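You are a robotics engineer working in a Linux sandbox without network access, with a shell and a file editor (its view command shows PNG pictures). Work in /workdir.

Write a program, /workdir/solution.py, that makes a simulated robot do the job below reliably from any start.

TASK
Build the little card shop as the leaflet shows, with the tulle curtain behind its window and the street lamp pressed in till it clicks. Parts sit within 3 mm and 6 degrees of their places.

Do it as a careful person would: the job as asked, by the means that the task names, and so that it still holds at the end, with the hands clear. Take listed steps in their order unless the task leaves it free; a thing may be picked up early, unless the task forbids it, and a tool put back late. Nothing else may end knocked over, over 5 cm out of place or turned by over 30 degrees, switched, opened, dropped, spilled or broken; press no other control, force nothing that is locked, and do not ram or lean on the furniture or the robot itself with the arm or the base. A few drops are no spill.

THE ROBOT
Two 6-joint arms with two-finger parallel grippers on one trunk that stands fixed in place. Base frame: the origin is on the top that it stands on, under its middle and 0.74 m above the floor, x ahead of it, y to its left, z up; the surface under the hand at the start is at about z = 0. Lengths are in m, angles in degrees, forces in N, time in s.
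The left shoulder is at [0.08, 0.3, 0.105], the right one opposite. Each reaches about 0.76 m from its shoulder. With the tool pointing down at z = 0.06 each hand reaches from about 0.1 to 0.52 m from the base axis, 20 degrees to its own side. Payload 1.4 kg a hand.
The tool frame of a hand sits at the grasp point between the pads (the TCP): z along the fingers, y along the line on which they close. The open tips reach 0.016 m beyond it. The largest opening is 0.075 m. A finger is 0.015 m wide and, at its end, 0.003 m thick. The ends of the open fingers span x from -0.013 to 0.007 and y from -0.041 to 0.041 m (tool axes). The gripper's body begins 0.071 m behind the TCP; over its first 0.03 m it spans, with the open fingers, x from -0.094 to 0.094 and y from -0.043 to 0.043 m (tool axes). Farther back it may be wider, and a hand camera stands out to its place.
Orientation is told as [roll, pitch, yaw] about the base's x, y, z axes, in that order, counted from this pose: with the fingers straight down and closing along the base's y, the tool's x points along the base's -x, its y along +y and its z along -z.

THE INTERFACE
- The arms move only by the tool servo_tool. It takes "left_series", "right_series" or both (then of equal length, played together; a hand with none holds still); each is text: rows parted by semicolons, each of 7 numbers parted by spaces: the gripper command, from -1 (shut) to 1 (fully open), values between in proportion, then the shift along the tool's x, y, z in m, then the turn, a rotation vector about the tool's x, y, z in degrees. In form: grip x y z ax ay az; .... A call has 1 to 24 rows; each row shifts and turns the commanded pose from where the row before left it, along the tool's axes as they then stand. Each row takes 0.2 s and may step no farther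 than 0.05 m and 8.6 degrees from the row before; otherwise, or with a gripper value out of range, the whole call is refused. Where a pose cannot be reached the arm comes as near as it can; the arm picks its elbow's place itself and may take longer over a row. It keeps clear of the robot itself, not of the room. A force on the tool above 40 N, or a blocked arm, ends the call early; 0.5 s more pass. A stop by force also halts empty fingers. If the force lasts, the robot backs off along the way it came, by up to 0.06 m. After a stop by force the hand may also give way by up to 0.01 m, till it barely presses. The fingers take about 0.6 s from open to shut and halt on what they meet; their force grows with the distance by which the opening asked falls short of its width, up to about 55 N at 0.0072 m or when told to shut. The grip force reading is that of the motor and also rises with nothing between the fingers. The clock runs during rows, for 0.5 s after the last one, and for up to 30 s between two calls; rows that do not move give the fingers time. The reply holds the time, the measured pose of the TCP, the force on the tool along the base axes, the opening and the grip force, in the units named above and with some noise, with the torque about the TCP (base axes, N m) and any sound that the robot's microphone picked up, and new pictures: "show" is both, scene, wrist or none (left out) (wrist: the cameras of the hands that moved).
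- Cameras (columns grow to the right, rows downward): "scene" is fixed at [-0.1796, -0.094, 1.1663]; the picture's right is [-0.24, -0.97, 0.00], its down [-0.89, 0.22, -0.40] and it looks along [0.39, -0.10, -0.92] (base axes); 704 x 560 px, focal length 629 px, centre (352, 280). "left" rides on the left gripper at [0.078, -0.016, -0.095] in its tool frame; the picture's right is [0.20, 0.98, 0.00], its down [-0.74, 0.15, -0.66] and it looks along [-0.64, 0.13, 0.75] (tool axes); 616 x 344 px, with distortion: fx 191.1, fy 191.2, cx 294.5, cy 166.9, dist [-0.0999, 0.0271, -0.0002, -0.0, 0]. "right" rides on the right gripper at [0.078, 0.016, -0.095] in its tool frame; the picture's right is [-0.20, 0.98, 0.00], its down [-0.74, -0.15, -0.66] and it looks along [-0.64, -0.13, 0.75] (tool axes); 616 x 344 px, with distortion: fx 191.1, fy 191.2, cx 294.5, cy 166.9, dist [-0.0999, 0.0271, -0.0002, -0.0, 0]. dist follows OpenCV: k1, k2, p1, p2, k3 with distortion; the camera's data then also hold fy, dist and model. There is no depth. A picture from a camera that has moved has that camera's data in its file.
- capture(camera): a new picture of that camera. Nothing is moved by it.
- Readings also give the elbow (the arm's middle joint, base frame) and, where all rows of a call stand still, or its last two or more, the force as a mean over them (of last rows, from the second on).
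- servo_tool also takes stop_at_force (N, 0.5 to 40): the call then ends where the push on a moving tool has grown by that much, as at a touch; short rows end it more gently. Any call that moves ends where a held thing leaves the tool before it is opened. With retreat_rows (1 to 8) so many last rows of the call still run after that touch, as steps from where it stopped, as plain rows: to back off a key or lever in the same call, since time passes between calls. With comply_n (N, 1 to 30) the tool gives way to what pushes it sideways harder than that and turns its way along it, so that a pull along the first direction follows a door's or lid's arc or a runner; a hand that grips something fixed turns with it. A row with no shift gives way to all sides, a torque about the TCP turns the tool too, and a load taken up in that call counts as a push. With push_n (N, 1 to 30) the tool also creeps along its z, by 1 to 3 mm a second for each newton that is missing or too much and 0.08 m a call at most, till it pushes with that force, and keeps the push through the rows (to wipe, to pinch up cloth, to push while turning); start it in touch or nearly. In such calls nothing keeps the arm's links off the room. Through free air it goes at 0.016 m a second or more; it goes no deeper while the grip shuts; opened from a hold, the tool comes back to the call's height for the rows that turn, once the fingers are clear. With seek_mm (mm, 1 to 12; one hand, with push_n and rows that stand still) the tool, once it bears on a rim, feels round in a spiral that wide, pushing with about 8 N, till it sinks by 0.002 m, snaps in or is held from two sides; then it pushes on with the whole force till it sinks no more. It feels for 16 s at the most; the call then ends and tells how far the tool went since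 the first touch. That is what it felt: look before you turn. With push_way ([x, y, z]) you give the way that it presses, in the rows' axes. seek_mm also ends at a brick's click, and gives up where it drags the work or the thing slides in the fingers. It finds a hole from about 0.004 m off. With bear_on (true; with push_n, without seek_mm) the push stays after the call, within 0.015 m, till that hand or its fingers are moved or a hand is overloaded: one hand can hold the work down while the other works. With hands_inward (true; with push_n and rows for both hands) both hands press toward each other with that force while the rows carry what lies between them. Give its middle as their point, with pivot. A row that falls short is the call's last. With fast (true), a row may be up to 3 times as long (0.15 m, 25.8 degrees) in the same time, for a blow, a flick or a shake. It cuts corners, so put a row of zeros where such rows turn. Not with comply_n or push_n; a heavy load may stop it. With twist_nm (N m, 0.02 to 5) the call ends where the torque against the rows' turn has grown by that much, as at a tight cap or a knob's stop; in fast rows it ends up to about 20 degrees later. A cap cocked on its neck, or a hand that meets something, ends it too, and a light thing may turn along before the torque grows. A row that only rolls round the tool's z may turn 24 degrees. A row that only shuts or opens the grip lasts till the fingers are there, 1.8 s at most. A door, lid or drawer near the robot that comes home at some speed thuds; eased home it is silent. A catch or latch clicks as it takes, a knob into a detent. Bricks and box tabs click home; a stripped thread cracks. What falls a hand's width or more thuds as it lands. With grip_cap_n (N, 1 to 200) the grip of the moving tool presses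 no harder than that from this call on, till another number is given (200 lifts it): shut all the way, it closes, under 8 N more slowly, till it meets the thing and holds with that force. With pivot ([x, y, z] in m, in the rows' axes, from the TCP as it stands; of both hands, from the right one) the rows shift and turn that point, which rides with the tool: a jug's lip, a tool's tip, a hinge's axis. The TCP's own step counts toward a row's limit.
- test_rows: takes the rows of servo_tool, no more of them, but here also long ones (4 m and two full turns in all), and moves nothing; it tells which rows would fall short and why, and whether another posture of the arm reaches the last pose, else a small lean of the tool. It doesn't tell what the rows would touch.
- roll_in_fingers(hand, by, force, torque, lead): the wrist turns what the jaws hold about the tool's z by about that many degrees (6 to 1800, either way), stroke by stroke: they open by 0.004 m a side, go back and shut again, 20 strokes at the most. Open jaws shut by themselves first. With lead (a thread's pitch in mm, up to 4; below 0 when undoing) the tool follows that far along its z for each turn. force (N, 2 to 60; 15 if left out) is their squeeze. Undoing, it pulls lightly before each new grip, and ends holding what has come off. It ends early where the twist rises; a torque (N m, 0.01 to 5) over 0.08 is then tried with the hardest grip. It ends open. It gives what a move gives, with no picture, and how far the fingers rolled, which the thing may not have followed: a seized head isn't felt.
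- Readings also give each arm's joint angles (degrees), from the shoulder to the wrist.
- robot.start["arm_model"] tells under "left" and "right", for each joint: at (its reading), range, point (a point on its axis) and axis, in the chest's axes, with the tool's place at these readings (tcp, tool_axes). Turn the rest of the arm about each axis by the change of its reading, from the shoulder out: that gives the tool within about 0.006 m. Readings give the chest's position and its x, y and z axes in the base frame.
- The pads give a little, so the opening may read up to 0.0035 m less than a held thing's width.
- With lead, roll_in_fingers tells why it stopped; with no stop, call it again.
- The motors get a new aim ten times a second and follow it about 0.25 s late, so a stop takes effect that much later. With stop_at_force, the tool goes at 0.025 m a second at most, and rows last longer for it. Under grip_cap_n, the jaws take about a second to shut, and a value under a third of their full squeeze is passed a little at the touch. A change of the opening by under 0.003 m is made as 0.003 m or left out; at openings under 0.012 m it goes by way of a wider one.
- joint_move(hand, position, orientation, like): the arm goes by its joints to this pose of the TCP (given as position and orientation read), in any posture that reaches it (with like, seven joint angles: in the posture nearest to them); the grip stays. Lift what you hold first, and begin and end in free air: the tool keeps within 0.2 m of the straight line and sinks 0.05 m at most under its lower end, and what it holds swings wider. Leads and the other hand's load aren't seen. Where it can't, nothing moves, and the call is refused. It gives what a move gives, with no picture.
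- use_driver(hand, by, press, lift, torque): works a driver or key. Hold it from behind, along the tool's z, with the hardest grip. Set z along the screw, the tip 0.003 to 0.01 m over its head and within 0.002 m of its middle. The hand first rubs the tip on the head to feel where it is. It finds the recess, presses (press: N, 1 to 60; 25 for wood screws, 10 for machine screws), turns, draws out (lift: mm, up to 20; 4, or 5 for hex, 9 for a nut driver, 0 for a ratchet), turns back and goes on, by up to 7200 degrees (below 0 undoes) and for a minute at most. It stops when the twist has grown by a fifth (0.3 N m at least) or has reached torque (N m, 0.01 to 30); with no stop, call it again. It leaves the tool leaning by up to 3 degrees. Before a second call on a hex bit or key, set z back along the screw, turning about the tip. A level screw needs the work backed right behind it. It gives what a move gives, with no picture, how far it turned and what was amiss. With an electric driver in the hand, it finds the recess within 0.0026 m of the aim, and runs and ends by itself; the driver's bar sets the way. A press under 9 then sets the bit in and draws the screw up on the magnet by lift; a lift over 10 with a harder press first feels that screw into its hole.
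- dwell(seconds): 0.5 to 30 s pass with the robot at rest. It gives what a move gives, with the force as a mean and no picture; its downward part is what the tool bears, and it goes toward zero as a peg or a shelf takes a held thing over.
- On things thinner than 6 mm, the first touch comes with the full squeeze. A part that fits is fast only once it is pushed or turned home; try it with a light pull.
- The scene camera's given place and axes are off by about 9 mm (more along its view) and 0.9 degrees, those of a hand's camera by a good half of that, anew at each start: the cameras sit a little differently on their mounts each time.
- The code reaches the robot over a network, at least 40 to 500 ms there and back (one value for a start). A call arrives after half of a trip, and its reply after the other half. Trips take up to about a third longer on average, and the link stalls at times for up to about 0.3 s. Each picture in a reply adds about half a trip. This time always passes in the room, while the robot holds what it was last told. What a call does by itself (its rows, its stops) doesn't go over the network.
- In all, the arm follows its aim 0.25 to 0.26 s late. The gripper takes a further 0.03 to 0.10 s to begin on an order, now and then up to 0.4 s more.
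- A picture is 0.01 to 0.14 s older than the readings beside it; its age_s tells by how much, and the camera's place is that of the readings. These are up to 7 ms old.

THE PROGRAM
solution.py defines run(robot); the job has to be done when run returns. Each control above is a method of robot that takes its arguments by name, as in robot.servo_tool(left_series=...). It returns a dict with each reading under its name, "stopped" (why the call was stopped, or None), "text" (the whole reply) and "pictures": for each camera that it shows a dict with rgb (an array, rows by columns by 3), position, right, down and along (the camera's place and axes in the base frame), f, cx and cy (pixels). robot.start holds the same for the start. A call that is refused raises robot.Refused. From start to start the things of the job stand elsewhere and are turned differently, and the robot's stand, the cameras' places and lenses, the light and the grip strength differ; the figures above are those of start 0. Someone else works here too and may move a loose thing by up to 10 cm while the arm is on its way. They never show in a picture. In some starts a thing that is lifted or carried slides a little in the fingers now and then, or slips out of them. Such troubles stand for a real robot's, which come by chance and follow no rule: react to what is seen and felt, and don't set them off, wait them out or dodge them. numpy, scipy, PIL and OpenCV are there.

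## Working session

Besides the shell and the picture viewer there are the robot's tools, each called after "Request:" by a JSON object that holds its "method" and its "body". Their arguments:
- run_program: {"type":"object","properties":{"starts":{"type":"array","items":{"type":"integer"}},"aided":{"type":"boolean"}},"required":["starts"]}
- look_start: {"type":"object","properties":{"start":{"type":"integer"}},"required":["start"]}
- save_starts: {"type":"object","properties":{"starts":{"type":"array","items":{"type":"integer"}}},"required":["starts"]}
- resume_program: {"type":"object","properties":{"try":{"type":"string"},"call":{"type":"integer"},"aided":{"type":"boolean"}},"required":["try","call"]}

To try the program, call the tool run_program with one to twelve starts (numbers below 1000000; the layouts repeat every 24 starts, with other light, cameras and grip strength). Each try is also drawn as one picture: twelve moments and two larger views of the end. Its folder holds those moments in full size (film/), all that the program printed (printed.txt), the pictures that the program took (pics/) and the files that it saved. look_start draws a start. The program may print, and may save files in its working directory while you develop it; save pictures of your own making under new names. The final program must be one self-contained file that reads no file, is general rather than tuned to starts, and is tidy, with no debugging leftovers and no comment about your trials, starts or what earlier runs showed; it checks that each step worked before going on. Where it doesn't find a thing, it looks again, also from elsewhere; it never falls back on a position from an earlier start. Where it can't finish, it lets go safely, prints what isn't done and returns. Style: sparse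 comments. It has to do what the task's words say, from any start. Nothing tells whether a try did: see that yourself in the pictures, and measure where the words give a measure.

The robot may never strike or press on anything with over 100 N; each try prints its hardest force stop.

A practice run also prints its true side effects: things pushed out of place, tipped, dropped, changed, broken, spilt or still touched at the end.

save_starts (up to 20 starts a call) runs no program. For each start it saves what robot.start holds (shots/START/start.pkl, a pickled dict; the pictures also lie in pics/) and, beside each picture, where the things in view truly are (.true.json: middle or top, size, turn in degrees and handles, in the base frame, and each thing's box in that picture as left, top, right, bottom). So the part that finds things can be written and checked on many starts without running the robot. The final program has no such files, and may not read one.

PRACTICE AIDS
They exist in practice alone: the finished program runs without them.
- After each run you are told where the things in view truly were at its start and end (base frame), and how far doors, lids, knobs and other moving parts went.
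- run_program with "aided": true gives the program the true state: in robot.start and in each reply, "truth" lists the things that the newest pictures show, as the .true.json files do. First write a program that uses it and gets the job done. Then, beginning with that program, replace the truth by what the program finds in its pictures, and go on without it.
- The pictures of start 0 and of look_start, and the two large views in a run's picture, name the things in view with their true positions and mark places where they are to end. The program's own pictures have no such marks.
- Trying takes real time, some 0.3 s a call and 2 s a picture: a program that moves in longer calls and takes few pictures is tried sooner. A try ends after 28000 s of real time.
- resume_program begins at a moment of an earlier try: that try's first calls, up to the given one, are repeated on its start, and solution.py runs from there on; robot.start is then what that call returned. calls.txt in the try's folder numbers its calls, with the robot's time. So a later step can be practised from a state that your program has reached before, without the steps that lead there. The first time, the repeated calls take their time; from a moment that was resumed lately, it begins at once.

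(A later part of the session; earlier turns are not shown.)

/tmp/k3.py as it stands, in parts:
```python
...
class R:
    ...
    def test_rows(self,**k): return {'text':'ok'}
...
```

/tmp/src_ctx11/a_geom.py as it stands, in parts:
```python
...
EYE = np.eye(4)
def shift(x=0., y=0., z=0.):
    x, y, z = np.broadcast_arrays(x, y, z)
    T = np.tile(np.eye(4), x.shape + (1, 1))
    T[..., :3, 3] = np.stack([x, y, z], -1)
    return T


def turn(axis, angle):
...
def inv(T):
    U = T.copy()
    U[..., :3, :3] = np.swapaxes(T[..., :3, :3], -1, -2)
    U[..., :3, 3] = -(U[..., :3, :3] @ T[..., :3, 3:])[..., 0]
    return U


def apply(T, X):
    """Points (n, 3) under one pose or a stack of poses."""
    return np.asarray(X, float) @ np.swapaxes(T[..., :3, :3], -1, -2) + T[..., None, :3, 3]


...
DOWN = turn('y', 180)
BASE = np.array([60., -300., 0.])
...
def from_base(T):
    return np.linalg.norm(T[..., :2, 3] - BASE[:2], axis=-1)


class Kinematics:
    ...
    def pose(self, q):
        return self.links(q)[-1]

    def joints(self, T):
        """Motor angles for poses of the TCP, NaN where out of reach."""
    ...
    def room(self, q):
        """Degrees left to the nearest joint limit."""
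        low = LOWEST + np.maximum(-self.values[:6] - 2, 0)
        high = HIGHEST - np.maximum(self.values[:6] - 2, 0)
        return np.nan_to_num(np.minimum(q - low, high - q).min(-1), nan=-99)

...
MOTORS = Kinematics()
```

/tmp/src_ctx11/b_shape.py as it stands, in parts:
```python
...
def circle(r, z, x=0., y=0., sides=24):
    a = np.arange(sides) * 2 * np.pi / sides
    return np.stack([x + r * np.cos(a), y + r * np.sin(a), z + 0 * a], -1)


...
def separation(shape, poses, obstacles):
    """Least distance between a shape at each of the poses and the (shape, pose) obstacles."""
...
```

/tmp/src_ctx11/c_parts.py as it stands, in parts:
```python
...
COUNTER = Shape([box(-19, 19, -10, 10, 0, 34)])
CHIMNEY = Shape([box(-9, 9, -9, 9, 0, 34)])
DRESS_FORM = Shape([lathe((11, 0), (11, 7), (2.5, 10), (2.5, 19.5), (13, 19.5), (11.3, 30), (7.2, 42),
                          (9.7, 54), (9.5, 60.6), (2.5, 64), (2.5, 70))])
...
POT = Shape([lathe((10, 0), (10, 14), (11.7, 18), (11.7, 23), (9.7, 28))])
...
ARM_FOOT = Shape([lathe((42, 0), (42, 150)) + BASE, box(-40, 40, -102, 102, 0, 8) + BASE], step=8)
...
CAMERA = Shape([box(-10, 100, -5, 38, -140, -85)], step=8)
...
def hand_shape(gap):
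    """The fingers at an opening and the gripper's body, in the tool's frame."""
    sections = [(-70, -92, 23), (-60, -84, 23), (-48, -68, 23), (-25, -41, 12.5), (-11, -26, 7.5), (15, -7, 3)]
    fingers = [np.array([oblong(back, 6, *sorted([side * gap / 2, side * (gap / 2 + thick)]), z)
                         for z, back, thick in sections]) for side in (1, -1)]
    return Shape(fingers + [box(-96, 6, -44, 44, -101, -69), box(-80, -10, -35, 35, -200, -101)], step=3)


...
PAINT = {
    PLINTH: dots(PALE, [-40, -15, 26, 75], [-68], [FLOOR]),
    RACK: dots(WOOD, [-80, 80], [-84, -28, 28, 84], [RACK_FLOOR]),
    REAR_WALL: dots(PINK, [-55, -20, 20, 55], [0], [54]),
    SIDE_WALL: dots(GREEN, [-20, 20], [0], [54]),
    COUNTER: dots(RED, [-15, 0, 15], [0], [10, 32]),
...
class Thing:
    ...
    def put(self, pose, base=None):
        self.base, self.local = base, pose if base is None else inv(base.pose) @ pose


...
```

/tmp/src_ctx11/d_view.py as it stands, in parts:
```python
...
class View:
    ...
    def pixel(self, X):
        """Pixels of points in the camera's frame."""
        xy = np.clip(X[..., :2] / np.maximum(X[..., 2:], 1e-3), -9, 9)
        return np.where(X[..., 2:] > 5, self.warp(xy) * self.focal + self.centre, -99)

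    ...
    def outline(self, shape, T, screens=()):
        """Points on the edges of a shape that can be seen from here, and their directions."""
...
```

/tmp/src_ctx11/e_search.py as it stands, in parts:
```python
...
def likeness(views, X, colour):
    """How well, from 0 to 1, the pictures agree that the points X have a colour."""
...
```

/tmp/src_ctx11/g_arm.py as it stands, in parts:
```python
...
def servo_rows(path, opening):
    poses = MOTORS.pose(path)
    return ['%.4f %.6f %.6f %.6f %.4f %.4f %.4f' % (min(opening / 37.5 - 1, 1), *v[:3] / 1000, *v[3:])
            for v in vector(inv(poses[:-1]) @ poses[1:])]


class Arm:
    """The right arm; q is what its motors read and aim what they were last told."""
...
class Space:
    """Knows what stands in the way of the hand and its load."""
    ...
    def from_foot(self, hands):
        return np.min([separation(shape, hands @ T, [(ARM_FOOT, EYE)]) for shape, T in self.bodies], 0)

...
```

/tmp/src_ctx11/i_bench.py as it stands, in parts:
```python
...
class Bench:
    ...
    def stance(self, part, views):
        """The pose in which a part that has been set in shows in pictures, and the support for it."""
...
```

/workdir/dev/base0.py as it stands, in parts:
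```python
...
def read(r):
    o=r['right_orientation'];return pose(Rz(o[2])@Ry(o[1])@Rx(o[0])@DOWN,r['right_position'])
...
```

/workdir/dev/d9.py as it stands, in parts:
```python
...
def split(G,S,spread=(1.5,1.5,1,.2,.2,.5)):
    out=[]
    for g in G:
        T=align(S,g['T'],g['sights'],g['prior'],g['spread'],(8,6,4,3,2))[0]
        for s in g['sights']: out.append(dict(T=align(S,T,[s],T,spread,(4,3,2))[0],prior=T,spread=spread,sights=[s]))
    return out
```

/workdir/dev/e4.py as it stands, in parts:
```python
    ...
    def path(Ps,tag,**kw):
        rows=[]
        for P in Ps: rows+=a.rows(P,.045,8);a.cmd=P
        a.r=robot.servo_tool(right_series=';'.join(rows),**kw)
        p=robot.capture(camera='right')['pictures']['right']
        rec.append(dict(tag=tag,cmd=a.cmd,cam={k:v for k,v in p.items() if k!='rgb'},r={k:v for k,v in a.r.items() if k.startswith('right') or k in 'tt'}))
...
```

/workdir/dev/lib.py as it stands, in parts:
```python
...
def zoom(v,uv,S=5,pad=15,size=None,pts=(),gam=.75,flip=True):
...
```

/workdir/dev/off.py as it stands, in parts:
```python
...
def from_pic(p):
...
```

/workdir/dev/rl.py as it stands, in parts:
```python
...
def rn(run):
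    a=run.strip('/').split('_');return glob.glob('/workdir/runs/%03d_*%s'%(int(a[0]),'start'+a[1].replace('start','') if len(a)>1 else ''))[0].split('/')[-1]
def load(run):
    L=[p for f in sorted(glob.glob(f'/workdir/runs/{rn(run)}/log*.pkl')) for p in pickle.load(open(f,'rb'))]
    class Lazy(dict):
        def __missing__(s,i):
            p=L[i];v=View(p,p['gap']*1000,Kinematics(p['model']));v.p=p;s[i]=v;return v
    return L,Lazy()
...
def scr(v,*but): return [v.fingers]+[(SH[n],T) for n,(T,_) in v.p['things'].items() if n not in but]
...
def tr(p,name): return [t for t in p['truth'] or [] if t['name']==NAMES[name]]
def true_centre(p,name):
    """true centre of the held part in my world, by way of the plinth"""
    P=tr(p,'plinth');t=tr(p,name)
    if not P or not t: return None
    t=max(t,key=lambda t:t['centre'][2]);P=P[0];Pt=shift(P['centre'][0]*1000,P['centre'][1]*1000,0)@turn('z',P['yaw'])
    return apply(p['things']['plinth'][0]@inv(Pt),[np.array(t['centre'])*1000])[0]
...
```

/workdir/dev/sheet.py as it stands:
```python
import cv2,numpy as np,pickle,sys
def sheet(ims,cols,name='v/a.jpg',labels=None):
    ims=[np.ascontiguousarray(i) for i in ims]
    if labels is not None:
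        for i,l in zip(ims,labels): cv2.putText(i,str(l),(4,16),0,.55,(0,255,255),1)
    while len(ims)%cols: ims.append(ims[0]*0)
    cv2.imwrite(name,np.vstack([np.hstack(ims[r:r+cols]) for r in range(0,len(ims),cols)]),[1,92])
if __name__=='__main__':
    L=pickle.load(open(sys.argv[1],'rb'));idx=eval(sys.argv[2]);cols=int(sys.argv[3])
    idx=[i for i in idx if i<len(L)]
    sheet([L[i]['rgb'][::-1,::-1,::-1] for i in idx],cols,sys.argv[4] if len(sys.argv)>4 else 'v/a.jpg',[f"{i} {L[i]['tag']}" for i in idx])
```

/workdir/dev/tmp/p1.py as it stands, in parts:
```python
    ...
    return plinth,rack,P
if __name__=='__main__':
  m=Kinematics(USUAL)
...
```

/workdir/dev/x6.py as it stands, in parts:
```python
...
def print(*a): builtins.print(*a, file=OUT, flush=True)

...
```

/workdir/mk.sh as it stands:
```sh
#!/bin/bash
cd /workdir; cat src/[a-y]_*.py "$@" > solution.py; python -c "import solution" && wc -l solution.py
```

```bash
cd /workdir && grep -h "examine dress" runs/03[0-6]*/dev.txt | awk '{print $4}' | sort | tr '\n' ' '; cat dev/lib.py | head -40; cat > dev/tmp/v2.py <<'E'
import sys;sys.path.insert(0,'/workdir/dev')
from rl import *
name=sys.argv[1];run=sys.argv[2];L,V=load(run);ims=[]
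for i in map(int,sys.argv[3:]):
    v=V[i];T=v.p['things'][name][0];p,_=v.outline(SH[name],T,scr(v,name));uv=v.pixel(apply(inv(v.camera)@T,p))
    c=v.pixel(apply(inv(v.camera)@T,SH[name].corners));m=(c.min(0)+c.max(0))/2;r=max((c.max(0)-c.min(0)).max()/2+8,25)
    box=np.array([m-r,m+r]);S=300/(2*r)
    a=zoom(v,box,S=S,pad=0,pts=[]);b=zoom(v,box,S=S,pad=0,pts=[(uv,(0,255,0))])
    ims.append(np.vstack([cv2.resize(x,(300,300)) for x in (a,b)]))
cv2.imwrite('/tmp/o.png',np.hstack(ims))
E
python dev/tmp/v2.py "dress form" 36_28 60 61 62 63 64; sed -n 40,150p runs/036_start29/dev.txt | cut -c1-150
```

```text
0.39 0.45 0.45 0.46 0.47 0.48 0.49 0.49 0.52 0.53 0.54 0.58 0.58 0.60 0.60 0.65 import sys,pickle,glob,time
sys.path.insert(0,'/workdir/dev')
for _f in sorted(glob.glob('/workdir/src/[a-y]_*.py')): exec(compile(open(_f).read(),_f,'exec'))
np.set_printoptions(precision=2,suppress=True,linewidth=190)
from sheet import sheet
def zoom(v,uv,S=5,pad=15,size=None,pts=(),gam=.75,flip=True):
    lo=np.floor(uv.min(0)-pad).astype(int);hi=np.ceil(uv.max(0)+pad).astype(int)
    if size: c=(lo+hi)/2;S=min(size[0]/(hi[0]-lo[0]),size[1]/(hi[1]-lo[1]));lo=c-np.array(size)/S/2;wh=size
    else: wh=tuple(((hi-lo)*S).astype(int))
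    A=np.array([[S,0,-lo[0]*S],[0,S,-lo[1]*S]],float)
    if flip: A=-A;A[:,2]+=np.array(wh)-1
    im=cv2.warpAffine((255*(v.rgb[...,::-1]/255)**gam).astype(np.uint8),A,tuple(int(x) for x in wh),flags=cv2.INTER_CUBIC)
    for P,col in pts:
        for p in P@A[:,:2].T+A[:,2]: cv2.circle(im,tuple((p*16).astype(int).tolist()),12,col,-1,cv2.LINE_AA,4)
    return im
def param_fit(build,x,sig,groups,reaches=(4,2.5,2,1.5,1.5),h=.05):
    """build(x)->Shape ; groups: list of dict(T,prior,spread,sights). joint fit of shape params and poses"""
    x=np.array(x,float)+np.random.default_rng(0).uniform(.002,.01,len(x));x0=x.copy();n=len(x);N=n+6*len(groups);sig=np.array(sig,float)
    for reach in reaches:
        S=build(x);JJ=[];OO=[]
        dP=[]
        for i in range(n):
            # same sampling for the nudged shape
            S2=build(x+1e-5*np.eye(n)[i]);dP.append((S2.points-S.points)/1e-5 if S2.points.shape==S.points.shape else (S.points-build(x-1e-5*np.eye(n)[i]).points)/1e-5)
        dP=np.array(dP);tree=cKDTree(S.points)
        for g,G in enumerate(groups):
            for view,car,scr in G['sights']:
                T=car@G['T'];p,al=view.outline(S,T,scr)
                if not len(p): continue
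                uv,nr,ln=view.project_edges(T,p,al);off,c=view.find_edges(uv,nr,reach);k=tree.query(p)[1];A=inv(view.camera)@T
                J=np.zeros((len(p),N));J[:,:n]=((view.pixel(apply(A,p+h*dP[:,k]))-uv)*nr).sum(-1).T/h
                J[:,n+6*g:n+6*g+6]=((view.pixel(apply(A@frame(h*np.eye(6)),p))-uv)*nr).sum(-1).T/h
                JJ.append(J);OO.append(np.c_[off,c*ln,ln])
        J=np.vstack(JJ);off,w0,ln=np.vstack(OO).T
        s=np.concatenate([sig]+[G['spread'] for G in groups]);d=np.concatenate([x-x0]+[vector(inv(G['prior'])@G['T']) for G in groups]);st=np.zeros(N)
        for sc in np.array([1,.6,.4,.3,.3])*reach:
            w=w0/(1+((off-J@st)/sc)**2)**2;H=J.T*w@J+np.diag(1/s**2);st=np.linalg.solve(H,J.T*w@off-d/s**2)
        x=x+st[:n]
        for g,G in enumerate(groups): G['T']=G['T']@frame(st[n+6*g:n+6*g+6])
    print('support %.2f'%((w0*(np.abs(off-J@st)<.7)).sum()/ln.sum()),'x',x,'\n   sd',np.sqrt(np.diag(np.linalg.inv(H)))[:n])
== curtain cost 0.8 tilt -5 [18.  0. 77.] to [26. -8. 16.] pic 53 call 158
   locate rack 53 0.58 [320.47 -76.9    0.8  -92.29]
   locate rack 54 0.56 [320.83 -76.87   0.83 -92.32]
   take [-1.3   0.6  -0.66  0.58 -0.08  0.2 ] [-0.5   0.   -0.67  0.   -0.06  0.  ]
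   gap 2.0 force 51 call 169
   plinth [ 265.65 -298.11   -0.13  -85.81] [ 83.   537.05 101.88  79.     4.97]
   plinth [ 266.94 -297.42    0.07  -85.62] [ 91.   460.05  88.8   76.     7.08]
   plinth [ 267.16 -297.09    0.13  -85.62] [ 94.   456.12  96.15  78.     8.95]
   lower -2 [-0.81 -0.49  8.97 -0.69  0.05  0.05] F [-1.1, -0.5, 12.7]
   lower 23 [-0.13  0.25 22.07  0.2  -0.14 -0.1 ] F [-0.8, 0.4, -1.8]
   lower -2 [-1.38 -3.1  13.46 -0.89  0.25  0.06] F [-1.5, 0.4, 15.5]
   lower 27 [-0.96 -2.41 25.61  0.41 -0.14 -0.01] F [-0.4, -0.2, -0.3]
   lower -2 [-0.98 -6.72 12.96 -1.09  0.27 -0.02] F [-0.7, 1.0, 15.6]
   lower 17 [-0.52 -5.32 16.02  0.4  -0.12 -0.01] F [0.5, -0.9, -0.9]
   plinth [ 267.08 -297.38    0.01  -85.6 ] [ 91.   458.53  93.    80.     6.81]
   lower -2 [-0.93 -0.44  3.33 -0.4   0.02  0.22] F [0.6, -0.7, 8.0]
   lower 12 [-0.82 -0.12 12.09  0.2   0.03  0.29] F [-0.7, -0.2, -1.4]
   lower -2 [-1.88 -0.09  3.24 -0.29  0.01  0.21] F [0.7, -0.6, 7.6]
   lower 12 [-1.57  0.29 10.93  0.41 -0.19  0.27] F [0.1, -0.8, -0.8]
   lower -2 [ 1.72 -0.16  3.41 -0.21 -0.06  0.31] F [1.1, -0.7, 7.8]
   lower 12 [ 1.9   0.18 11.58  0.07  0.06  0.09] F [-1.6, 0.2, -1.3]
   plinth [ 267.15 -297.36    0.15  -85.66] [ 91.   461.28  93.92  81.     6.62]
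   lower -2 [ 0.19 -1.43  6.88 -0.51  0.25  0.09] F [-2.0, -0.8, 7.4]
   lower 12 [ 0.19 -2.38 12.48 -0.11  0.15  0.07] F [-1.6, 0.0, -1.1]
   lower -2 [ 0.23  2.17  6.96 -0.7   0.03 -0.21] F [0.9, 1.1, 9.3]
   lower 12 [ 0.34  3.   10.59  0.1  -0.06 -0.05] F [-0.4, 0.2, -1.0]
   lower -2 [-3.91  0.93  6.74 -0.78  0.19 -0.2 ] F [0.3, -0.1, 8.1]
   lower 12 [-3.7   3.65 11.32  0.12 -0.01 -0.05] F [0.8, 0.1, -1.4]
   plinth [ 266.99 -296.79    0.1   -85.51] [ 95.   459.64  93.43  81.     7.23]
   lower -2 [ 2.5   0.26  3.54 -0.52  0.08  0.14] F [0.9, 0.2, 7.9]
   lower 12 [ 3.27  1.64 11.83  0.27 -0.11  0.2 ] F [-0.3, -0.6, -1.1]
   lower -2 [-1.93 -1.54  6.38 -0.59  0.14  0.04] F [0.4, 0.1, 9.7]
   lower 12 [-1.79 -0.68 11.59 -0.09  0.04  0.12] F [-1.3, 0.3, -1.1]
   lower -2 [ 1.59  2.25  6.41 -0.52  0.27  0.24] F [-0.9, -0.4, 8.8]
   lower 12 [ 1.96  3.72 11.31  0.37  0.08  0.09] F [-2.0, -0.7, -2.1]
   plinth [ 267.   -296.61    0.35  -85.37] [ 92.   465.42  92.52  81.     7.89]
   lower -2 [ 2.31 -0.24  3.29 -0.21 -0.01  0.08] F [1.4, -1.5, 8.4]
   lower 12 [ 3.1  -0.16  9.58  0.09 -0.1   0.26] F [-0.9, -0.8, -0.8]
   lower -2 [-1.58  2.18  6.44 -0.38  0.14  0.39] F [0.7, 0.3, 11.6]
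   lower 12 [-1.3   3.03 11.5   0.12 -0.05  0.16] F [-1.3, 0.2, -1.2]
   lower -2 [-3.81  0.27 -1.01 -0.06 -0.08  0.07] F [1.8, -1.1, 3.3]
   press 6 [-4.35  1.11 -1.82  0.03  0.13  0.07] F [-1.1, -0.3, 7.5]
   wedge [-3.93  0.43 -1.34 -0.13  0.17 -2.12] F [0.9, -0.9, 1.2]
 examine curtain 0.58 [-0.3  1.3 -0.8 -0.3  0.2 -1.5] TRUE [ -0.48   0.2   -0.   179.  ] tilt 0 pic 68 3
== rear wall cost 1.1 tilt -5 [ 0.  0. 66.] to [  0.  62. 101.] pic 68 call 345
   locate rack 68 0.47 [321.84 -78.24   0.17 -92.41]
   locate rack 69 0.45 [321.7  -78.02  -0.71 -92.4 ]
   take [-0.05 -0.11  1.21  0.07  0.15  0.39] [2.45 0.   1.21 0.   0.16 0.  ]
   gap 2.2 force 51 call 360
   plinth [ 266.24 -297.99   -0.06  -86.43] [ 54.   443.44  93.06  52.     5.66]
   plinth [ 266.06 -297.35   -0.22  -86.34] [ 58.   442.1   96.93  56.     6.24]
   plinth [ 266.45 -296.84    0.31  -86.21] [ 67.   408.69  96.64  58.     5.33]
   lower 75 [-0.25 -0.24 81.   -0.77  0.13 -0.05] F [1.9, -1.0, 5.3]
   lower 99 [ 0.13  0.44 98.42 -1.66  0.22  0.01] F [-0.3, 0.3, -1.6]
   lower 75 [ 0.2  -0.33 80.5  -0.87  0.33  0.16] F [1.9, -1.3, 6.2]
   lower 99 [ 1.49 -0.02 99.81 -1.97  0.23  0.02] F [1.0, 0.7, -0.8]
   lower 75 [ 1.04 -4.44 81.22 -0.57  0.04  0.04] F [1.6, -0.7, 4.1]
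   lower 89 [ 2.08 -2.94 88.33 -0.08 -0.05  0.11] F [-1.6, -0.6, -1.1]
   plinth [ 266.18 -297.15    0.03  -86.15] [ 60.   437.64  89.9   56.     5.29]
   lower 75 [ 0.3   0.01 81.15 -0.74  0.11  0.09] F [1.5, -0.6, 4.9]
   lower 89 [ 0.46  0.32 89.77 -0.04  0.02  0.05] F [-1.9, -1.0, -2.5]
   lower 75 [-1.59  0.36 80.86 -0.64  0.31 -0.01] F [0.5, -0.6, 5.3]
   lower 89 [-0.97 -0.59 89.77 -0.23  0.11  0.17] F [-1.1, 1.0, -1.9]
   lower 75 [ 2.46  0.03 74.68 -0.15 -0.07  0.06] F [2.7, 0.1, 1.3]
   lower -3 [ 3.19 -1.06 -2.52 -0.05 -0.06  0.15] F [0.1, -0.6, 0.1]
   press 6 [ 2.27 -0.59 -3.3   0.14  0.14  0.15] F [0.4, -0.1, 6.4]
 examine rear wall 0.57 [ 0.  -0.1  0.1  0.1 -0.  -0.2] TRUE [  -0.73   -0.8    -0.   -180.  ] tilt 0 pic 77 1
== left wall cost 0.4 tilt -10 [ 0.  0. 70.] to [-72.  20. 101.] pic 77 call 444
   locate rack 77 0.57 [320.62 -76.83   0.15 -92.31]
   locate rack 78 0.49 [321.06 -76.95   0.09 -92.28]
   take [-0.47  0.62 -0.46  0.19  0.08  0.14] [ 0.2   0.   -0.48 -0.    0.09  0.  ]
   gap 2.2 force 51 call 459
   plinth [ 266.05 -297.62   -0.21  -86.38] [ 57.   279.88 137.77  59.     9.12]
   plinth [ 266.11 -297.31   -0.17  -86.32] [ 61.   295.02 150.38  59.     7.67]
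   plinth [ 266.37 -297.21   -0.14  -86.32] [ 70.   238.9  130.34  59.     8.21]
   lower 75 [ 0.48  0.62 73.49  0.01 -0.3   0.16] F [1.4, 0.3, 0.6]
   lower -3 [ 0.43  0.19 -0.75 -0.18 -0.09  0.2 ] F [0.0, 0.4, 6.5]
   press 6 [ 0.83 -0.05 -1.06 -0.28 -0.1   0.42] F [0.3, -0.3, 7.7]
 examine left wall 0.68 [ 0.  -0.1  0.   0.1 -0.  -0. ] TRUE [  -0.84   -0.87   -0.   -180.  ] tilt 0 pic 85 1
== right wall cost 0.4 tilt -10 [ 0.  0. 70.] to [ 72.  20. 101.] pic 85 call 482
   locate rack 85 0.66 [320.96 -76.47   0.07 -92.24]
   locate rack 86 0.65 [321.23 -76.54   0.12 -92.26]
   take [-0.98  0.71  0.48  0.05 -0.13  0.12] [-0.93  0.    0.47  0.   -0.13  0.  ]
   gap 2.2 force 51 call 494
   plinth [ 265.87 -297.34   -0.21  -86.29] [48.   98.17 39.64 40.    8.2 ]
   plinth [ 266.11 -296.67    0.17  -86.19] [50.   84.73 38.78 37.    8.83]
   plinth [ 265.83 -296.04   -0.    -85.88] 0.67
   lower 75 [ 0.11  0.79 75.17  0.01  0.07  0.05] F [1.1, 0.3, 1.1]
   lower -3 [-0.99  0.81  0.07  0.2   0.47  0.2 ] F [0.3, 0.1, 3.9]
   press 6 [-0.68  0.98 -0.24  0.2   0.47  0.1 ] F [-0.4, -0.1, 7.8]
   plinth [ 265.85 -297.76    0.03  -86.13] [ 40.   210.21 108.57  38.     7.92]
 examine right wall 0.47 [ 0.1 -0.7 -1.2  0.6 -0.3  0.1] TRUE [  -0.43    0.06   -0.   -180.  ] tilt 0 pic 97 5
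== gate cost 0.1 tilt -0 [ 0.  0. 60.] to [-38. -39.  16.] pic 97 call 530
   locate rack 97 0.65 [320.9  -77.54  -0.11 -92.27]
   locate rack 98 0.66 [321.09 -77.52  -0.16 -92.31]
   take [-2.19  0.25  0.9  -0.04 -0.2   0.04] [-0.11  0.    0.91 -0.   -0.2   0.  ]
   gap 2.2 force 51 call 545
   plinth [ 265.55 -297.08   -0.34  -86.29] [ 57.   255.18 124.77  50.     7.48]
   plinth [ 266.81 -296.91    0.14  -86.12] [ 55.   105.16  75.85  39.     8.46]
   plinth [ 267.11 -296.5     0.22  -86.15] 0.81
   lower -2 [-0.26  0.43 -0.09 -0.26 -0.03 -0.21] F [0.5, 0.5, 3.8]
   press 6 [-1.57  1.08 -0.64 -0.17  0.37 -0.3 ] F [2.0, 1.0, 7.5]
   wedge [-0.18  0.1  -0.01  0.04  0.03  2.9 ] F [-1.9, 0.3, 0.9]
   plinth [ 266.14 -296.88   -0.13  -86.  ] 0.75
 examine gate 0.47 [-0.6  1.5 -0.5  0.5 -0.  -0.1] TRUE [   0.16   -0.46    0.   -178.  ] tilt 0 pic 111 7
   plinth [ 265.38 -296.69   -0.17  -86.03] [ 37.   235.77  78.51  25.     4.25]
 examine curtain 0.56 [-0.3  1.1  0.5 11.3 -0.  -0.6] TRUE [  -0.06    6.19   -0.   -180.  ] tilt 11 pic 118 7
The curtain does not stand right; it is taken again.
 examine gate 0.50 [-0.6 -0.7 -0.1 -1.1 -0.2  0.6] TRUE [   0.16   -0.46    0.   -178.  ] tilt 0 pic 121 3
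== curtain cost 2.7 tilt -25 [18.  0. 77.] to [26. -8. 16.] pic 121 call 606
   plinth [ 264.97 -295.94   -0.31  -85.91] 0.77
```

View /tmp/o.png

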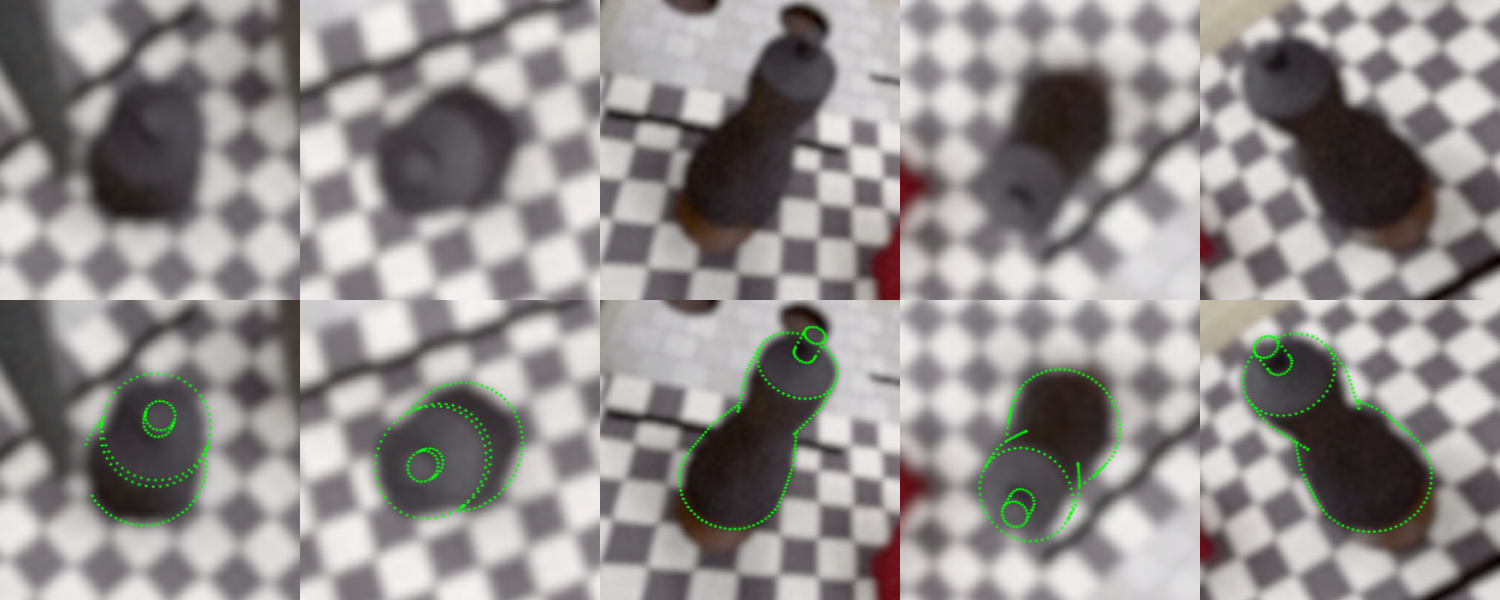

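```bash
cd /workdir && cat > dev/tmp/v3.py <<'E'
import sys;sys.path.insert(0,'/workdir/dev')
from rl import *
name=sys.argv[1];run=sys.argv[2];L,V=load(run);ims=[];box=None
for i in map(int,sys.argv[3:]):
    v=V[i];T=v.p['things'][name][0];p,_=v.outline(SH[name],T,scr(v,name));uv=v.pixel(apply(inv(v.camera)@T,p))
    if box is None: box=np.array([uv.min(0)-15,uv.max(0)+15])
    ims.append(zoom(v,box,size=(330,640),pad=0,pts=[(uv[::2],(0,255,0))]))
    c=true_centre(L[i],name);t=tr(L[i],name)
    print(i,None if c is None else apply(inv(T),[c])[0],t and (t[0]['tilt'],t[0]['foot_top_z']))
cv2.imwrite('/tmp/o.png',np.hstack(ims))
E
python dev/tmp/v3.py curtain 36_29 55 56 57 58 59 60 61 62 63 | cut -c1-150;python dev/tmp/v3.py curtain 36_29 55 56 58 60 >/dev/null
```

```text
55 [-0.36  1.03 37.76] (1, [0.006, 0.084])
56 [ 0.91  1.25 34.24] (3, [0.117, 0.199])
57 [ 3.72 -1.6  34.75] (8, [0.118, 0.199])
58 [ 2.12  0.82 34.11] (4, [0.019, 0.102])
59 [ 2.81 -0.92 34.73] (4, [0.012, 0.095])
60 [ 1.69 -0.26 41.44] (4, [0.018, 0.1])
61 [ 1.44  0.13 41.95] (4, [0.021, 0.103])
62 [ 2.08 -0.   41.06] (4, [0.02, 0.102])
63 [ 1.08 -0.04 41.79] (3, [0.022, 0.103])
```

View /tmp/o.png

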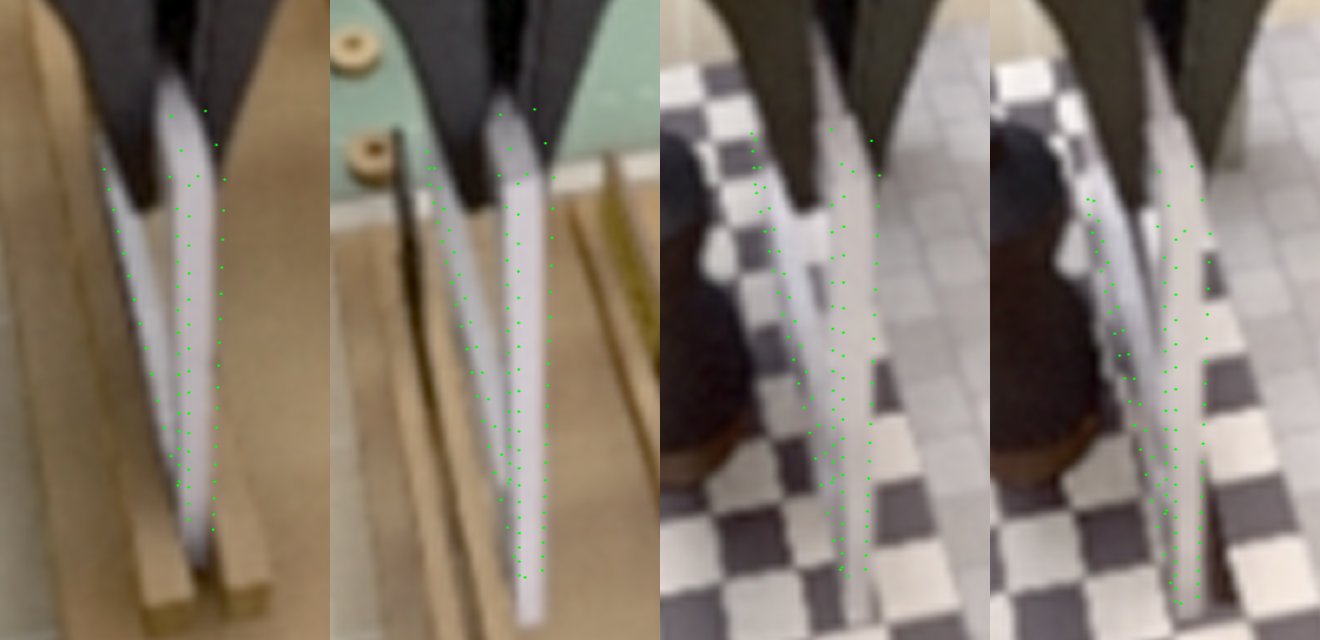

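```bash
cd /workdir && ls runs/*/log000.pkl runs/*/log.pkl 2>/dev/null | tr '\n' ' '; cat > dev/tmp/e1.py <<'E'
import sys;sys.path.insert(0,'/workdir/dev')
from off import *
import re
for run in sys.argv[1:]:
    L,V=load(run);t=open(f'/workdir/runs/{rn(run)}/dev.txt').read()
    for m in re.finditer(r' examine (.*?) ([\d.]+) \[.*pic (\d+) (\d+)',t):
        name,n,k=m[1],int(m[3]),int(m[4])
        b=from_pic(L[n-1]);views=[V[i] for i in range(n-k,n)];o=[]
        for p in b.parts:
            if p.shape not in (COUNTER,DRESS_FORM,POT,CHIMNEY): continue
            if p.name!=name:
                if p.seated or p.shape is CHIMNEY and not b.by['roof'].seated: continue
                old=p.base,p.local;p.put(p.home.pose,p.home.host)
                if np.linalg.norm((p.pose-b.by[name].pose)[:2,3])>70: p.base,p.local=old;continue
            T,s=b.stance(p,views)
            c=np.mean([likeness(views,apply(T,[x]),col)[0] for x,col in PAINT[p.shape]])*(k+.5)/k
            o.append('%s%s %.2f %.2f'%('*' if p.name==name else '',p.name,s,c))
            if p.name!=name: p.base,p.local=old
        if o: print(run,k,' | '.join(o))
E
python dev/tmp/e1.py 34_19 36_28 36_29
```

```text
runs/004_start2/log.pkl runs/005_start2/log.pkl runs/007_start7/log.pkl runs/007_start9/log.pkl runs/008_start7/log.pkl runs/009_start12/log.pkl runs/009_start2/log.pkl runs/009_start7/log.pkl runs/009_start9/log.pkl runs/010_start7/log.pkl runs/011_start7/log.pkl runs/013_start7/log.pkl runs/015_start7/log.pkl runs/016_start7/log.pkl runs/017_start7/log.pkl runs/018_start7/log.pkl runs/019_start7/log.pkl runs/020_start1/log.pkl runs/020_start11/log.pkl runs/020_start14/log.pkl runs/020_start16/log.pkl runs/020_start18/log.pkl runs/020_start2/log.pkl runs/020_start21/log.pkl runs/020_start22/log.pkl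 runs/020_start23/log.pkl runs/020_start3/log.pkl runs/020_start4/log.pkl runs/020_start9/log.pkl runs/022_start2/log.pkl runs/022_start4/log.pkl runs/022_start6/log.pkl runs/026_start2/log.pkl runs/026_start23/log.pkl runs/032_start2/log.pkl runs/036_start28/log000.pkl runs/036_start29/log000.pkl Traceback (most recent call last):
  File "/workdir/dev/tmp/e1.py", line 8, in <module>
    b=from_pic(L[n-1]);views=[V[i] for i in range(n-k,n)];o=[]
               ~^^^^^
IndexError: list index out of range
```

```bash
cd /workdir && python dev/tmp/e1.py 36_28 36_29
```

```text
36_28 1 *counter 0.63 0.64 | dress form 0.25 0.03
36_28 5 *dress form 0.39 0.54
36_28 7 left pot 0.19 0.18 | right pot 0.17 0.18
36_28 3 left pot 0.28 0.11
36_28 3 left pot 0.20 0.21 | right pot 0.26 0.15
36_28 2 left pot 0.24 0.20
36_28 1 left pot 0.26 0.16 | right pot 0.19 0.17
36_28 1 *left pot 0.48 0.18 | right pot 0.13 0.18
36_28 5 *right pot 0.48 0.32
36_28 1 chimney 0.21 0.15
36_28 5 *chimney 0.44 0.63
36_29 1 *counter 0.70 0.73 | dress form 0.34 0.10
36_29 1 *dress form 0.46 0.33
36_29 3 left pot 0.26 0.16 | right pot 0.30 0.16
36_29 7 left pot 0.30 0.16
36_29 7 left pot 0.14 0.12 | right pot 0.16 0.12
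36_29 3 left pot 0.30 0.12
36_29 3 left pot 0.21 0.15 | right pot 0.22 0.13
36_29 2 left pot 0.30 0.15 | right pot 0.24 0.17
36_29 3 left pot 0.26 0.19
36_29 1 left pot 0.26 0.11 | right pot 0.45 0.00
36_29 1 *left pot 0.69 0.25 | right pot 0.22 0.00
36_29 1 *right pot 0.45 0.40
36_29 1 chimney 0.30 0.02
36_29 1 *chimney 0.60 0.64
```

```bash
cd /workdir && ls dev dev/tmp | tr '\n' ' '; tail -n 40 dev/tmp/d4.py dev/tmp/d5.py dev/tmp/d6.py dev/resume.py; ls runs/032_start2 runs | tail -30 | tr '\n' ' '; cat dev/ed.py
```

```text
dev: base0.py cam0.py d9.py e1.py e2.py e3.py e4.py e5.py ed.py hook.py lib.py off.py resume.py rl.py sheet.py sum.py tmp x1.py x10.py x11.py x12.py x13.py x14.py x2.py x3.py x4.py x5.py x6.py x7.py x8.py x9.py  dev/tmp: d4.py d5.py d6.py e1.py k2.py p1.py p2.py v1.py v2.py v3.py ==> dev/tmp/d4.py <==
import sys;sys.path.insert(0,'/workdir/dev')
from rl import *
run,name,a=sys.argv[1],sys.argv[2],int(sys.argv[3]);b=int(sys.argv[4]) if len(sys.argv)>4 else 9999
L,V=load(run);last=None
for i,p in enumerate(L):
    t=tr(p,name)
    if a<=i<=b and t:
        s=' '.join('%s y%.0f t%.0f'%(np.round(np.array(x['centre'])*1000),x['yaw'],x['tilt']) for x in t)
        if s!=last: print(i,p['n'],s)
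        last=s

==> dev/tmp/d5.py <==
import sys;sys.path.insert(0,'/workdir/dev')
from rl import *
run=sys.argv[1];a,b=int(sys.argv[2]),int(sys.argv[3]);ref=sys.argv[4] if len(sys.argv)>4 else 'plinth'
C=calls(run);L,V=load(run)
for c in C:
    if a<=c['n']<=b and 'q' in c:
        p=[p for p in L if p['n']<=c['n']][-1];m=Kinematics(p['model']);T=inv(p['things'][ref][0])@m.pose(c['q'])
        print(c['n'],'tcp',T[:3,3].round(1),'z',T[:3,2].round(2),'q',np.round(c['q']),'gap %.1f'%(c['gap']*1000),'F',c['force'],c['opts'] or '',(c['extra'] or [''])[0][-60:])

==> dev/tmp/d6.py <==
import sys;sys.path.insert(0,'/workdir/dev')
from rl import *
run=sys.argv[1];a,b=int(sys.argv[2]),int(sys.argv[3]);C=calls(run);L,V=load(run);m=Kinematics(L[-1]['model']);prev=None
for c in C:
    if 'q' in c:
        if a<=c['n']<=b: print(c['n'],'q',np.round(c['q']),'dq',np.round(c['q']-prev,1)[1:4],'q-aim',np.round(c['q']-c['aim'],1),'sag',np.round(c['sag'],1),'z %.1f'%m.pose(c['q'])[2,3],'Fz',c['force'][2],'S' if c['opts'].get('stop_at_force') else '')
        prev=c['q']
    elif a<=c['n']<=b: print(c['n'],c['kind'])

==> dev/resume.py <==
"""usage: resume.py RUN CALL -> dev/_state.py"""
import sys,pickle,glob,base64
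C,S=pickle.load(open(glob.glob(f'/workdir/runs/{sys.argv[1]}*/calls.pkl')[0],'rb'))
print(sorted(S))
open('/workdir/dev/_state.py','w').write('\nimport base64\nRESUME = pickle.loads(base64.b64decode(%r))\n'%base64.b64encode(pickle.dumps(S[int(sys.argv[2])])))
031_start9 032_start15 032_start16 032_start2 032_start21 032_start23 032_start4 032_start6 032_start9 033_start12 033_start13 033_start17 033_start21 033_start23 033_start9 034_start19 034_start20 035_start28 035_start29 036_start28 036_start29  runs/032_start2: calls.pkl calls.txt dev.txt film.png log.pkl printed.txt solution.py def sub(p, old, new):
    p='/workdir/'+('' if '/' in p else 'src/')+p;s=open(p).read(); assert s.count(old)==1, (p, old[:60], s.count(old)); open(p,'w').write(s.replace(old,new))
def between(p, a, b, new):
    p='/workdir/'+('' if '/' in p else 'src/')+p;s=open(p).read(); i=s.index(a); j=s.index(b, i) if b else len(s); open(p,'w').write(s[:i]+new+s[j:])
```

```bash
cd /workdir && cat > dev/x15.py <<'E'


import pickle
def run(robot):
    arm = Arm(robot); rng = np.random.default_rng(0); n = 60000; u = lambda a, b: rng.uniform(a, b, n)
    T = shift(*BASE) @ turn('z', u(-90, 30)) @ shift(u(55, 150), 0, u(25, 200)) @ turn('z', u(-120, 120)) @ turn('y', u(-55, 55)) @ DOWN
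    q = MOTORS.joints(T); q = q[MOTORS.room(q) > 1]
    sp = Space(MOTORS, [], 40); f = sp.from_foot(MOTORS.pose(q[:9000])); q = q[:9000][(f > -15) & ((f < 29) | (rng.random(len(f)) < .3))][:2400]
    out = []; left = list(range(len(q)))
    while left:
        path = [left.pop(0)]
        while left and len(path) < 12:
            path.append(left.pop(np.abs(q[left] - q[path[-1]]).sum(1).argmin()))
        try: text = robot.test_rows(right_series=';'.join(servo_rows(np.vstack([np.linspace(arm.q, q[path[0]], 9)[:-1], q[path]]), 40)))['text']
        except robot.Refused as e: text = 'REFUSED ' + str(e)
        out.append((q[path], text))
    pickle.dump(out, open('tr.pkl', 'wb')); print(len(q), out[0][1][:600], out[1][1][:600])
E
./mk.sh dev/x15.py
```

```text
1974 solution.py
```

Request:
{"method": "run_program", "body": {"starts": [2], "aided": true}}

```text
start 2: the program ran to its end; ended at 88 s after 200 calls; force stops 0; side effects: none; picture: runs/037_start2/film.png
truly, at the start (base frame, m): shop plinth middle [0.256, -0.348, 0.051], turned -97.0 degrees; striped rear wall middle [0.438, -0.128, 0.048], turned -90.0 degrees; short side wall middle [0.27, -0.168, 0.048], turned -90.0 degrees; short side wall middle [0.326, -0.088, 0.048], turned -90.0 degrees; shop front wall middle [0.382, -0.128, 0.048], turned -90.0 degrees; tulle curtain middle [0.214, -0.168, 0.045], turned -90.0 degrees; arched gate middle [0.212, -0.078, 0.04], turned -90.0 degrees; little shop counter middle [0.402, -0.458, 0.017], turned 118.0 degrees; little rose pot middle [0.44, -0.37, 0.016], turned 174.0 degrees; little rose pot middle [0.073, -0.577, 0.016], turned 152.0 degrees; lattice roof middle [0.381, -0.652, 0.023], turned -106.0 degrees;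 roof sign middle [0.268, -0.083, 0.024], turned -90.0 degrees; brick chimney middle [0.233, -0.552, 0.017], turned 106.0 degrees; little street lamp middle [0.277, -0.646, 0.038], turned 87.0 degrees; blue house page middle [0.37, 0.295, 0.005], turned -92.0 degrees; card shop leaflet middle [0.581, -0.356, 0.133], turned -87.0 degrees
truly, at the end (base frame, m): shop plinth middle [0.256, -0.348, 0.051], turned -97.0 degrees; striped rear wall middle [0.438, -0.128, 0.048], turned -90.0 degrees; short side wall middle [0.27, -0.168, 0.048], turned -90.0 degrees; short side wall middle [0.326, -0.088, 0.048], turned -90.0 degrees; shop front wall middle [0.382, -0.128, 0.048], turned -90.0 degrees; tulle curtain middle [0.214, -0.168, 0.045], turned -90.0 degrees; arched gate middle [0.212, -0.078, 0.04], turned -90.0 degrees; little shop counter middle [0.402, -0.458, 0.017], turned 118.0 degrees; little rose pot middle [0.44, -0.37, 0.016], turned 174.0 degrees; little rose pot middle [0.073, -0.577, 0.016], turned 152.0 degrees; lattice roof middle [0.381, -0.652, 0.023], turned -106.0 degrees; roof sign middle [0.268, -0.083, 0.024], turned -90.0 degrees; brick chimney middle [0.233, -0.552, 0.017], turned 106.0 degrees; little street lamp middle [0.277, -0.646, 0.038], turned 87.0 degrees; blue house page middle [0.37, 0.295, 0.005], turned -92.0 degrees; card shop leaflet middle [0.581, -0.356, 0.133], turned -87.0 degrees
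2400 right hand would fall short: row 9, 10, 11, 12, 13, 14, 15, 17, 18, 19 (row 9: the arm would meet the robot's body; short by 0.025 m and 6.0 degrees; another posture of the arm reaches the last pose) right hand would fall short: row 7, 8, 9, 10, 11, 12, 13, 14, 15, 17, 18 (row 7: the arm would meet the robot's body; short by 0.005 m and 0.0 degrees; another posture of the arm reaches the last pose)
```

```bash
cd /workdir && cat > dev/tmp/f1.py <<'E'
import sys;sys.path.insert(0,'/workdir/dev')
from lib import *
from collections import Counter
D=pickle.load(open('/workdir/runs/037_start2/tr.pkl','rb'));Q=[];Y=[];first=[]
print(Counter(re.sub(r'[\d.]+','',t.split('(')[-1].split(';')[0]) for _,t in D))
for q,t in D:
    if 'REFUSED' in t: continue
    bad=set(map(int,re.findall(r'\d+',t.split('(')[0])))
    for i,x in enumerate(q): Q.append(x);Y.append(i+8 in bad);first.append(i+7 not in bad)
Q=np.array(Q);Y=np.array(Y);first=np.array(first);H=MOTORS.pose(Q)
if __name__=='__main__':
    print(len(Q),Y.mean(),first.mean())
    import matplotlib;matplotlib.use('Agg');import matplotlib.pyplot as plt
    f1=separation(hand_shape(40),H,[(ARM_FOOT,EYE)]);f2=separation(CAMERA,H,[(ARM_FOOT,EYE)])
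    fig,ax=plt.subplots(1,3,figsize=(16,5.5));c=np.where(Y,'r','g')
    ax[0].scatter(f1,f2+np.random.rand(len(f2))*3*(f2>29),c=c,s=5)
    ax[1].scatter(from_base(H),H[:,2,3],c=c,s=5);ax[2].scatter(Q[:,5],np.minimum(f1,f2)+np.random.rand(len(f2))*5*(np.minimum(f1,f2)>29),c=c,s=5)
    plt.tight_layout();plt.savefig('/tmp/o.png',dpi=80)
E
python dev/tmp/f1.py
```

```text
Counter({"row : the arm would meet the robot's body": 199, 'every row is in reach': 1})
2400 0.73 0.32166666666666666Traceback (most recent call last):
  File "/workdir/dev/tmp/f1.py", line 13, in <module>
    import matplotlib;matplotlib.use('Agg');import matplotlib.pyplot as plt
    ^^^^^^^^^^^^^^^^^
ModuleNotFoundError: No module named 'matplotlib'
```

View /tmp/o.png

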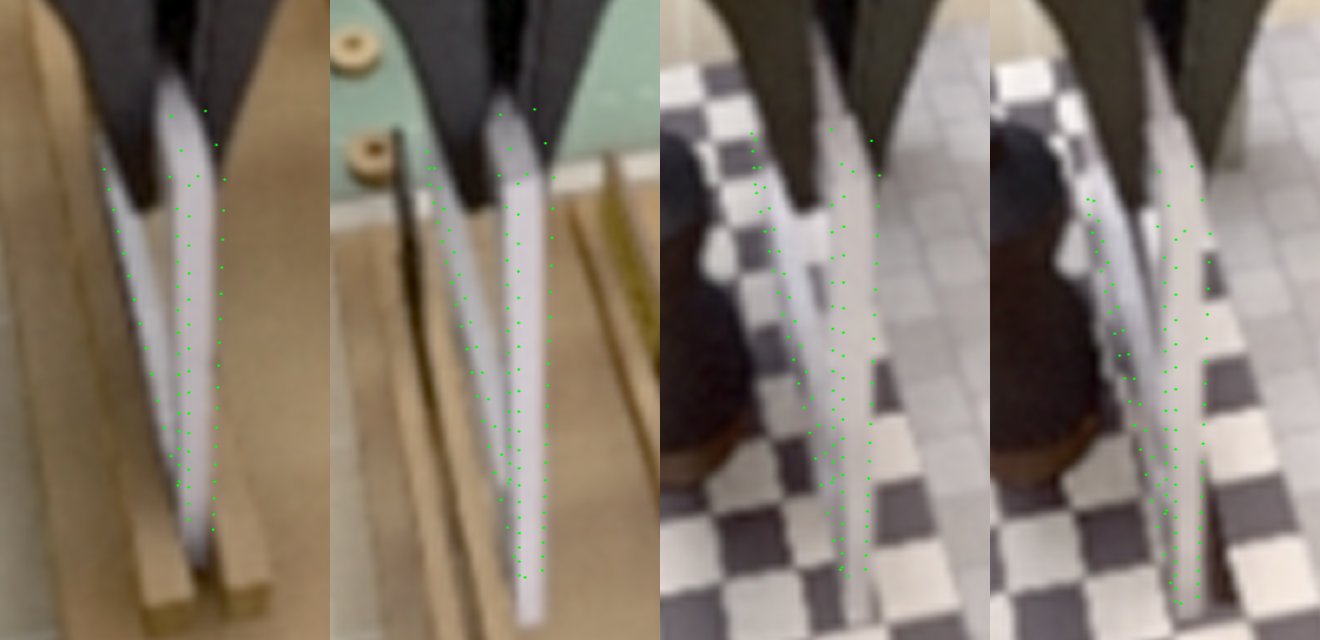

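```bash
cd /workdir && cat >> dev/lib.py <<'E'
def scatter(x,y,bad,size=430,title=''):
    im=np.full((size,size,3),255,np.uint8);lo=np.array([x.min(),y.min()]);hi=np.array([x.max(),y.max()])
    P=((np.c_[x,y]-lo)/(hi-lo)*(size-50)+[35,25]).astype(int)
    for (a,b),c in zip(P,bad): cv2.circle(im,(int(a),int(size-b)),1,(0,0,230) if c else (0,150,0),-1)
    for t in np.linspace(0,1,6):
        cv2.putText(im,'%.0f'%(lo[0]+t*(hi[0]-lo[0])),(int(25+t*(size-50)),size-5),0,.4,(0,0,0));cv2.putText(im,'%.0f'%(lo[1]+t*(hi[1]-lo[1])),(0,int(size-22-t*(size-50))),0,.4,(0,0,0))
    cv2.putText(im,title,(60,14),0,.45,(0,0,0));return im
E
python - <<'E'
p='/workdir/dev/tmp/f1.py';s=open(p).read();s=s[:s.index("    import matplotlib")]+'''    f1=separation(hand_shape(40),H,[(ARM_FOOT,EYE)]);f2=separation(CAMERA,H,[(ARM_FOOT,EYE)]);j=lambda f:f+np.random.rand(len(f))*5*(f>29.9)
    cv2.imwrite('/tmp/o.png',np.hstack([scatter(j(f1),j(f2),Y,title='hand, camera'),scatter(from_base(H),H[:,2,3],Y,title='r z'),scatter(Q[:,5],j(np.minimum(f1,f2)),Y,title='q6 f')]))
''';open(p,'w').write(s)
E
python dev/tmp/f1.py
```

```text
Counter({"row : the arm would meet the robot's body": 199, 'every row is in reach': 1})
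2400 0.73 0.32166666666666666
```

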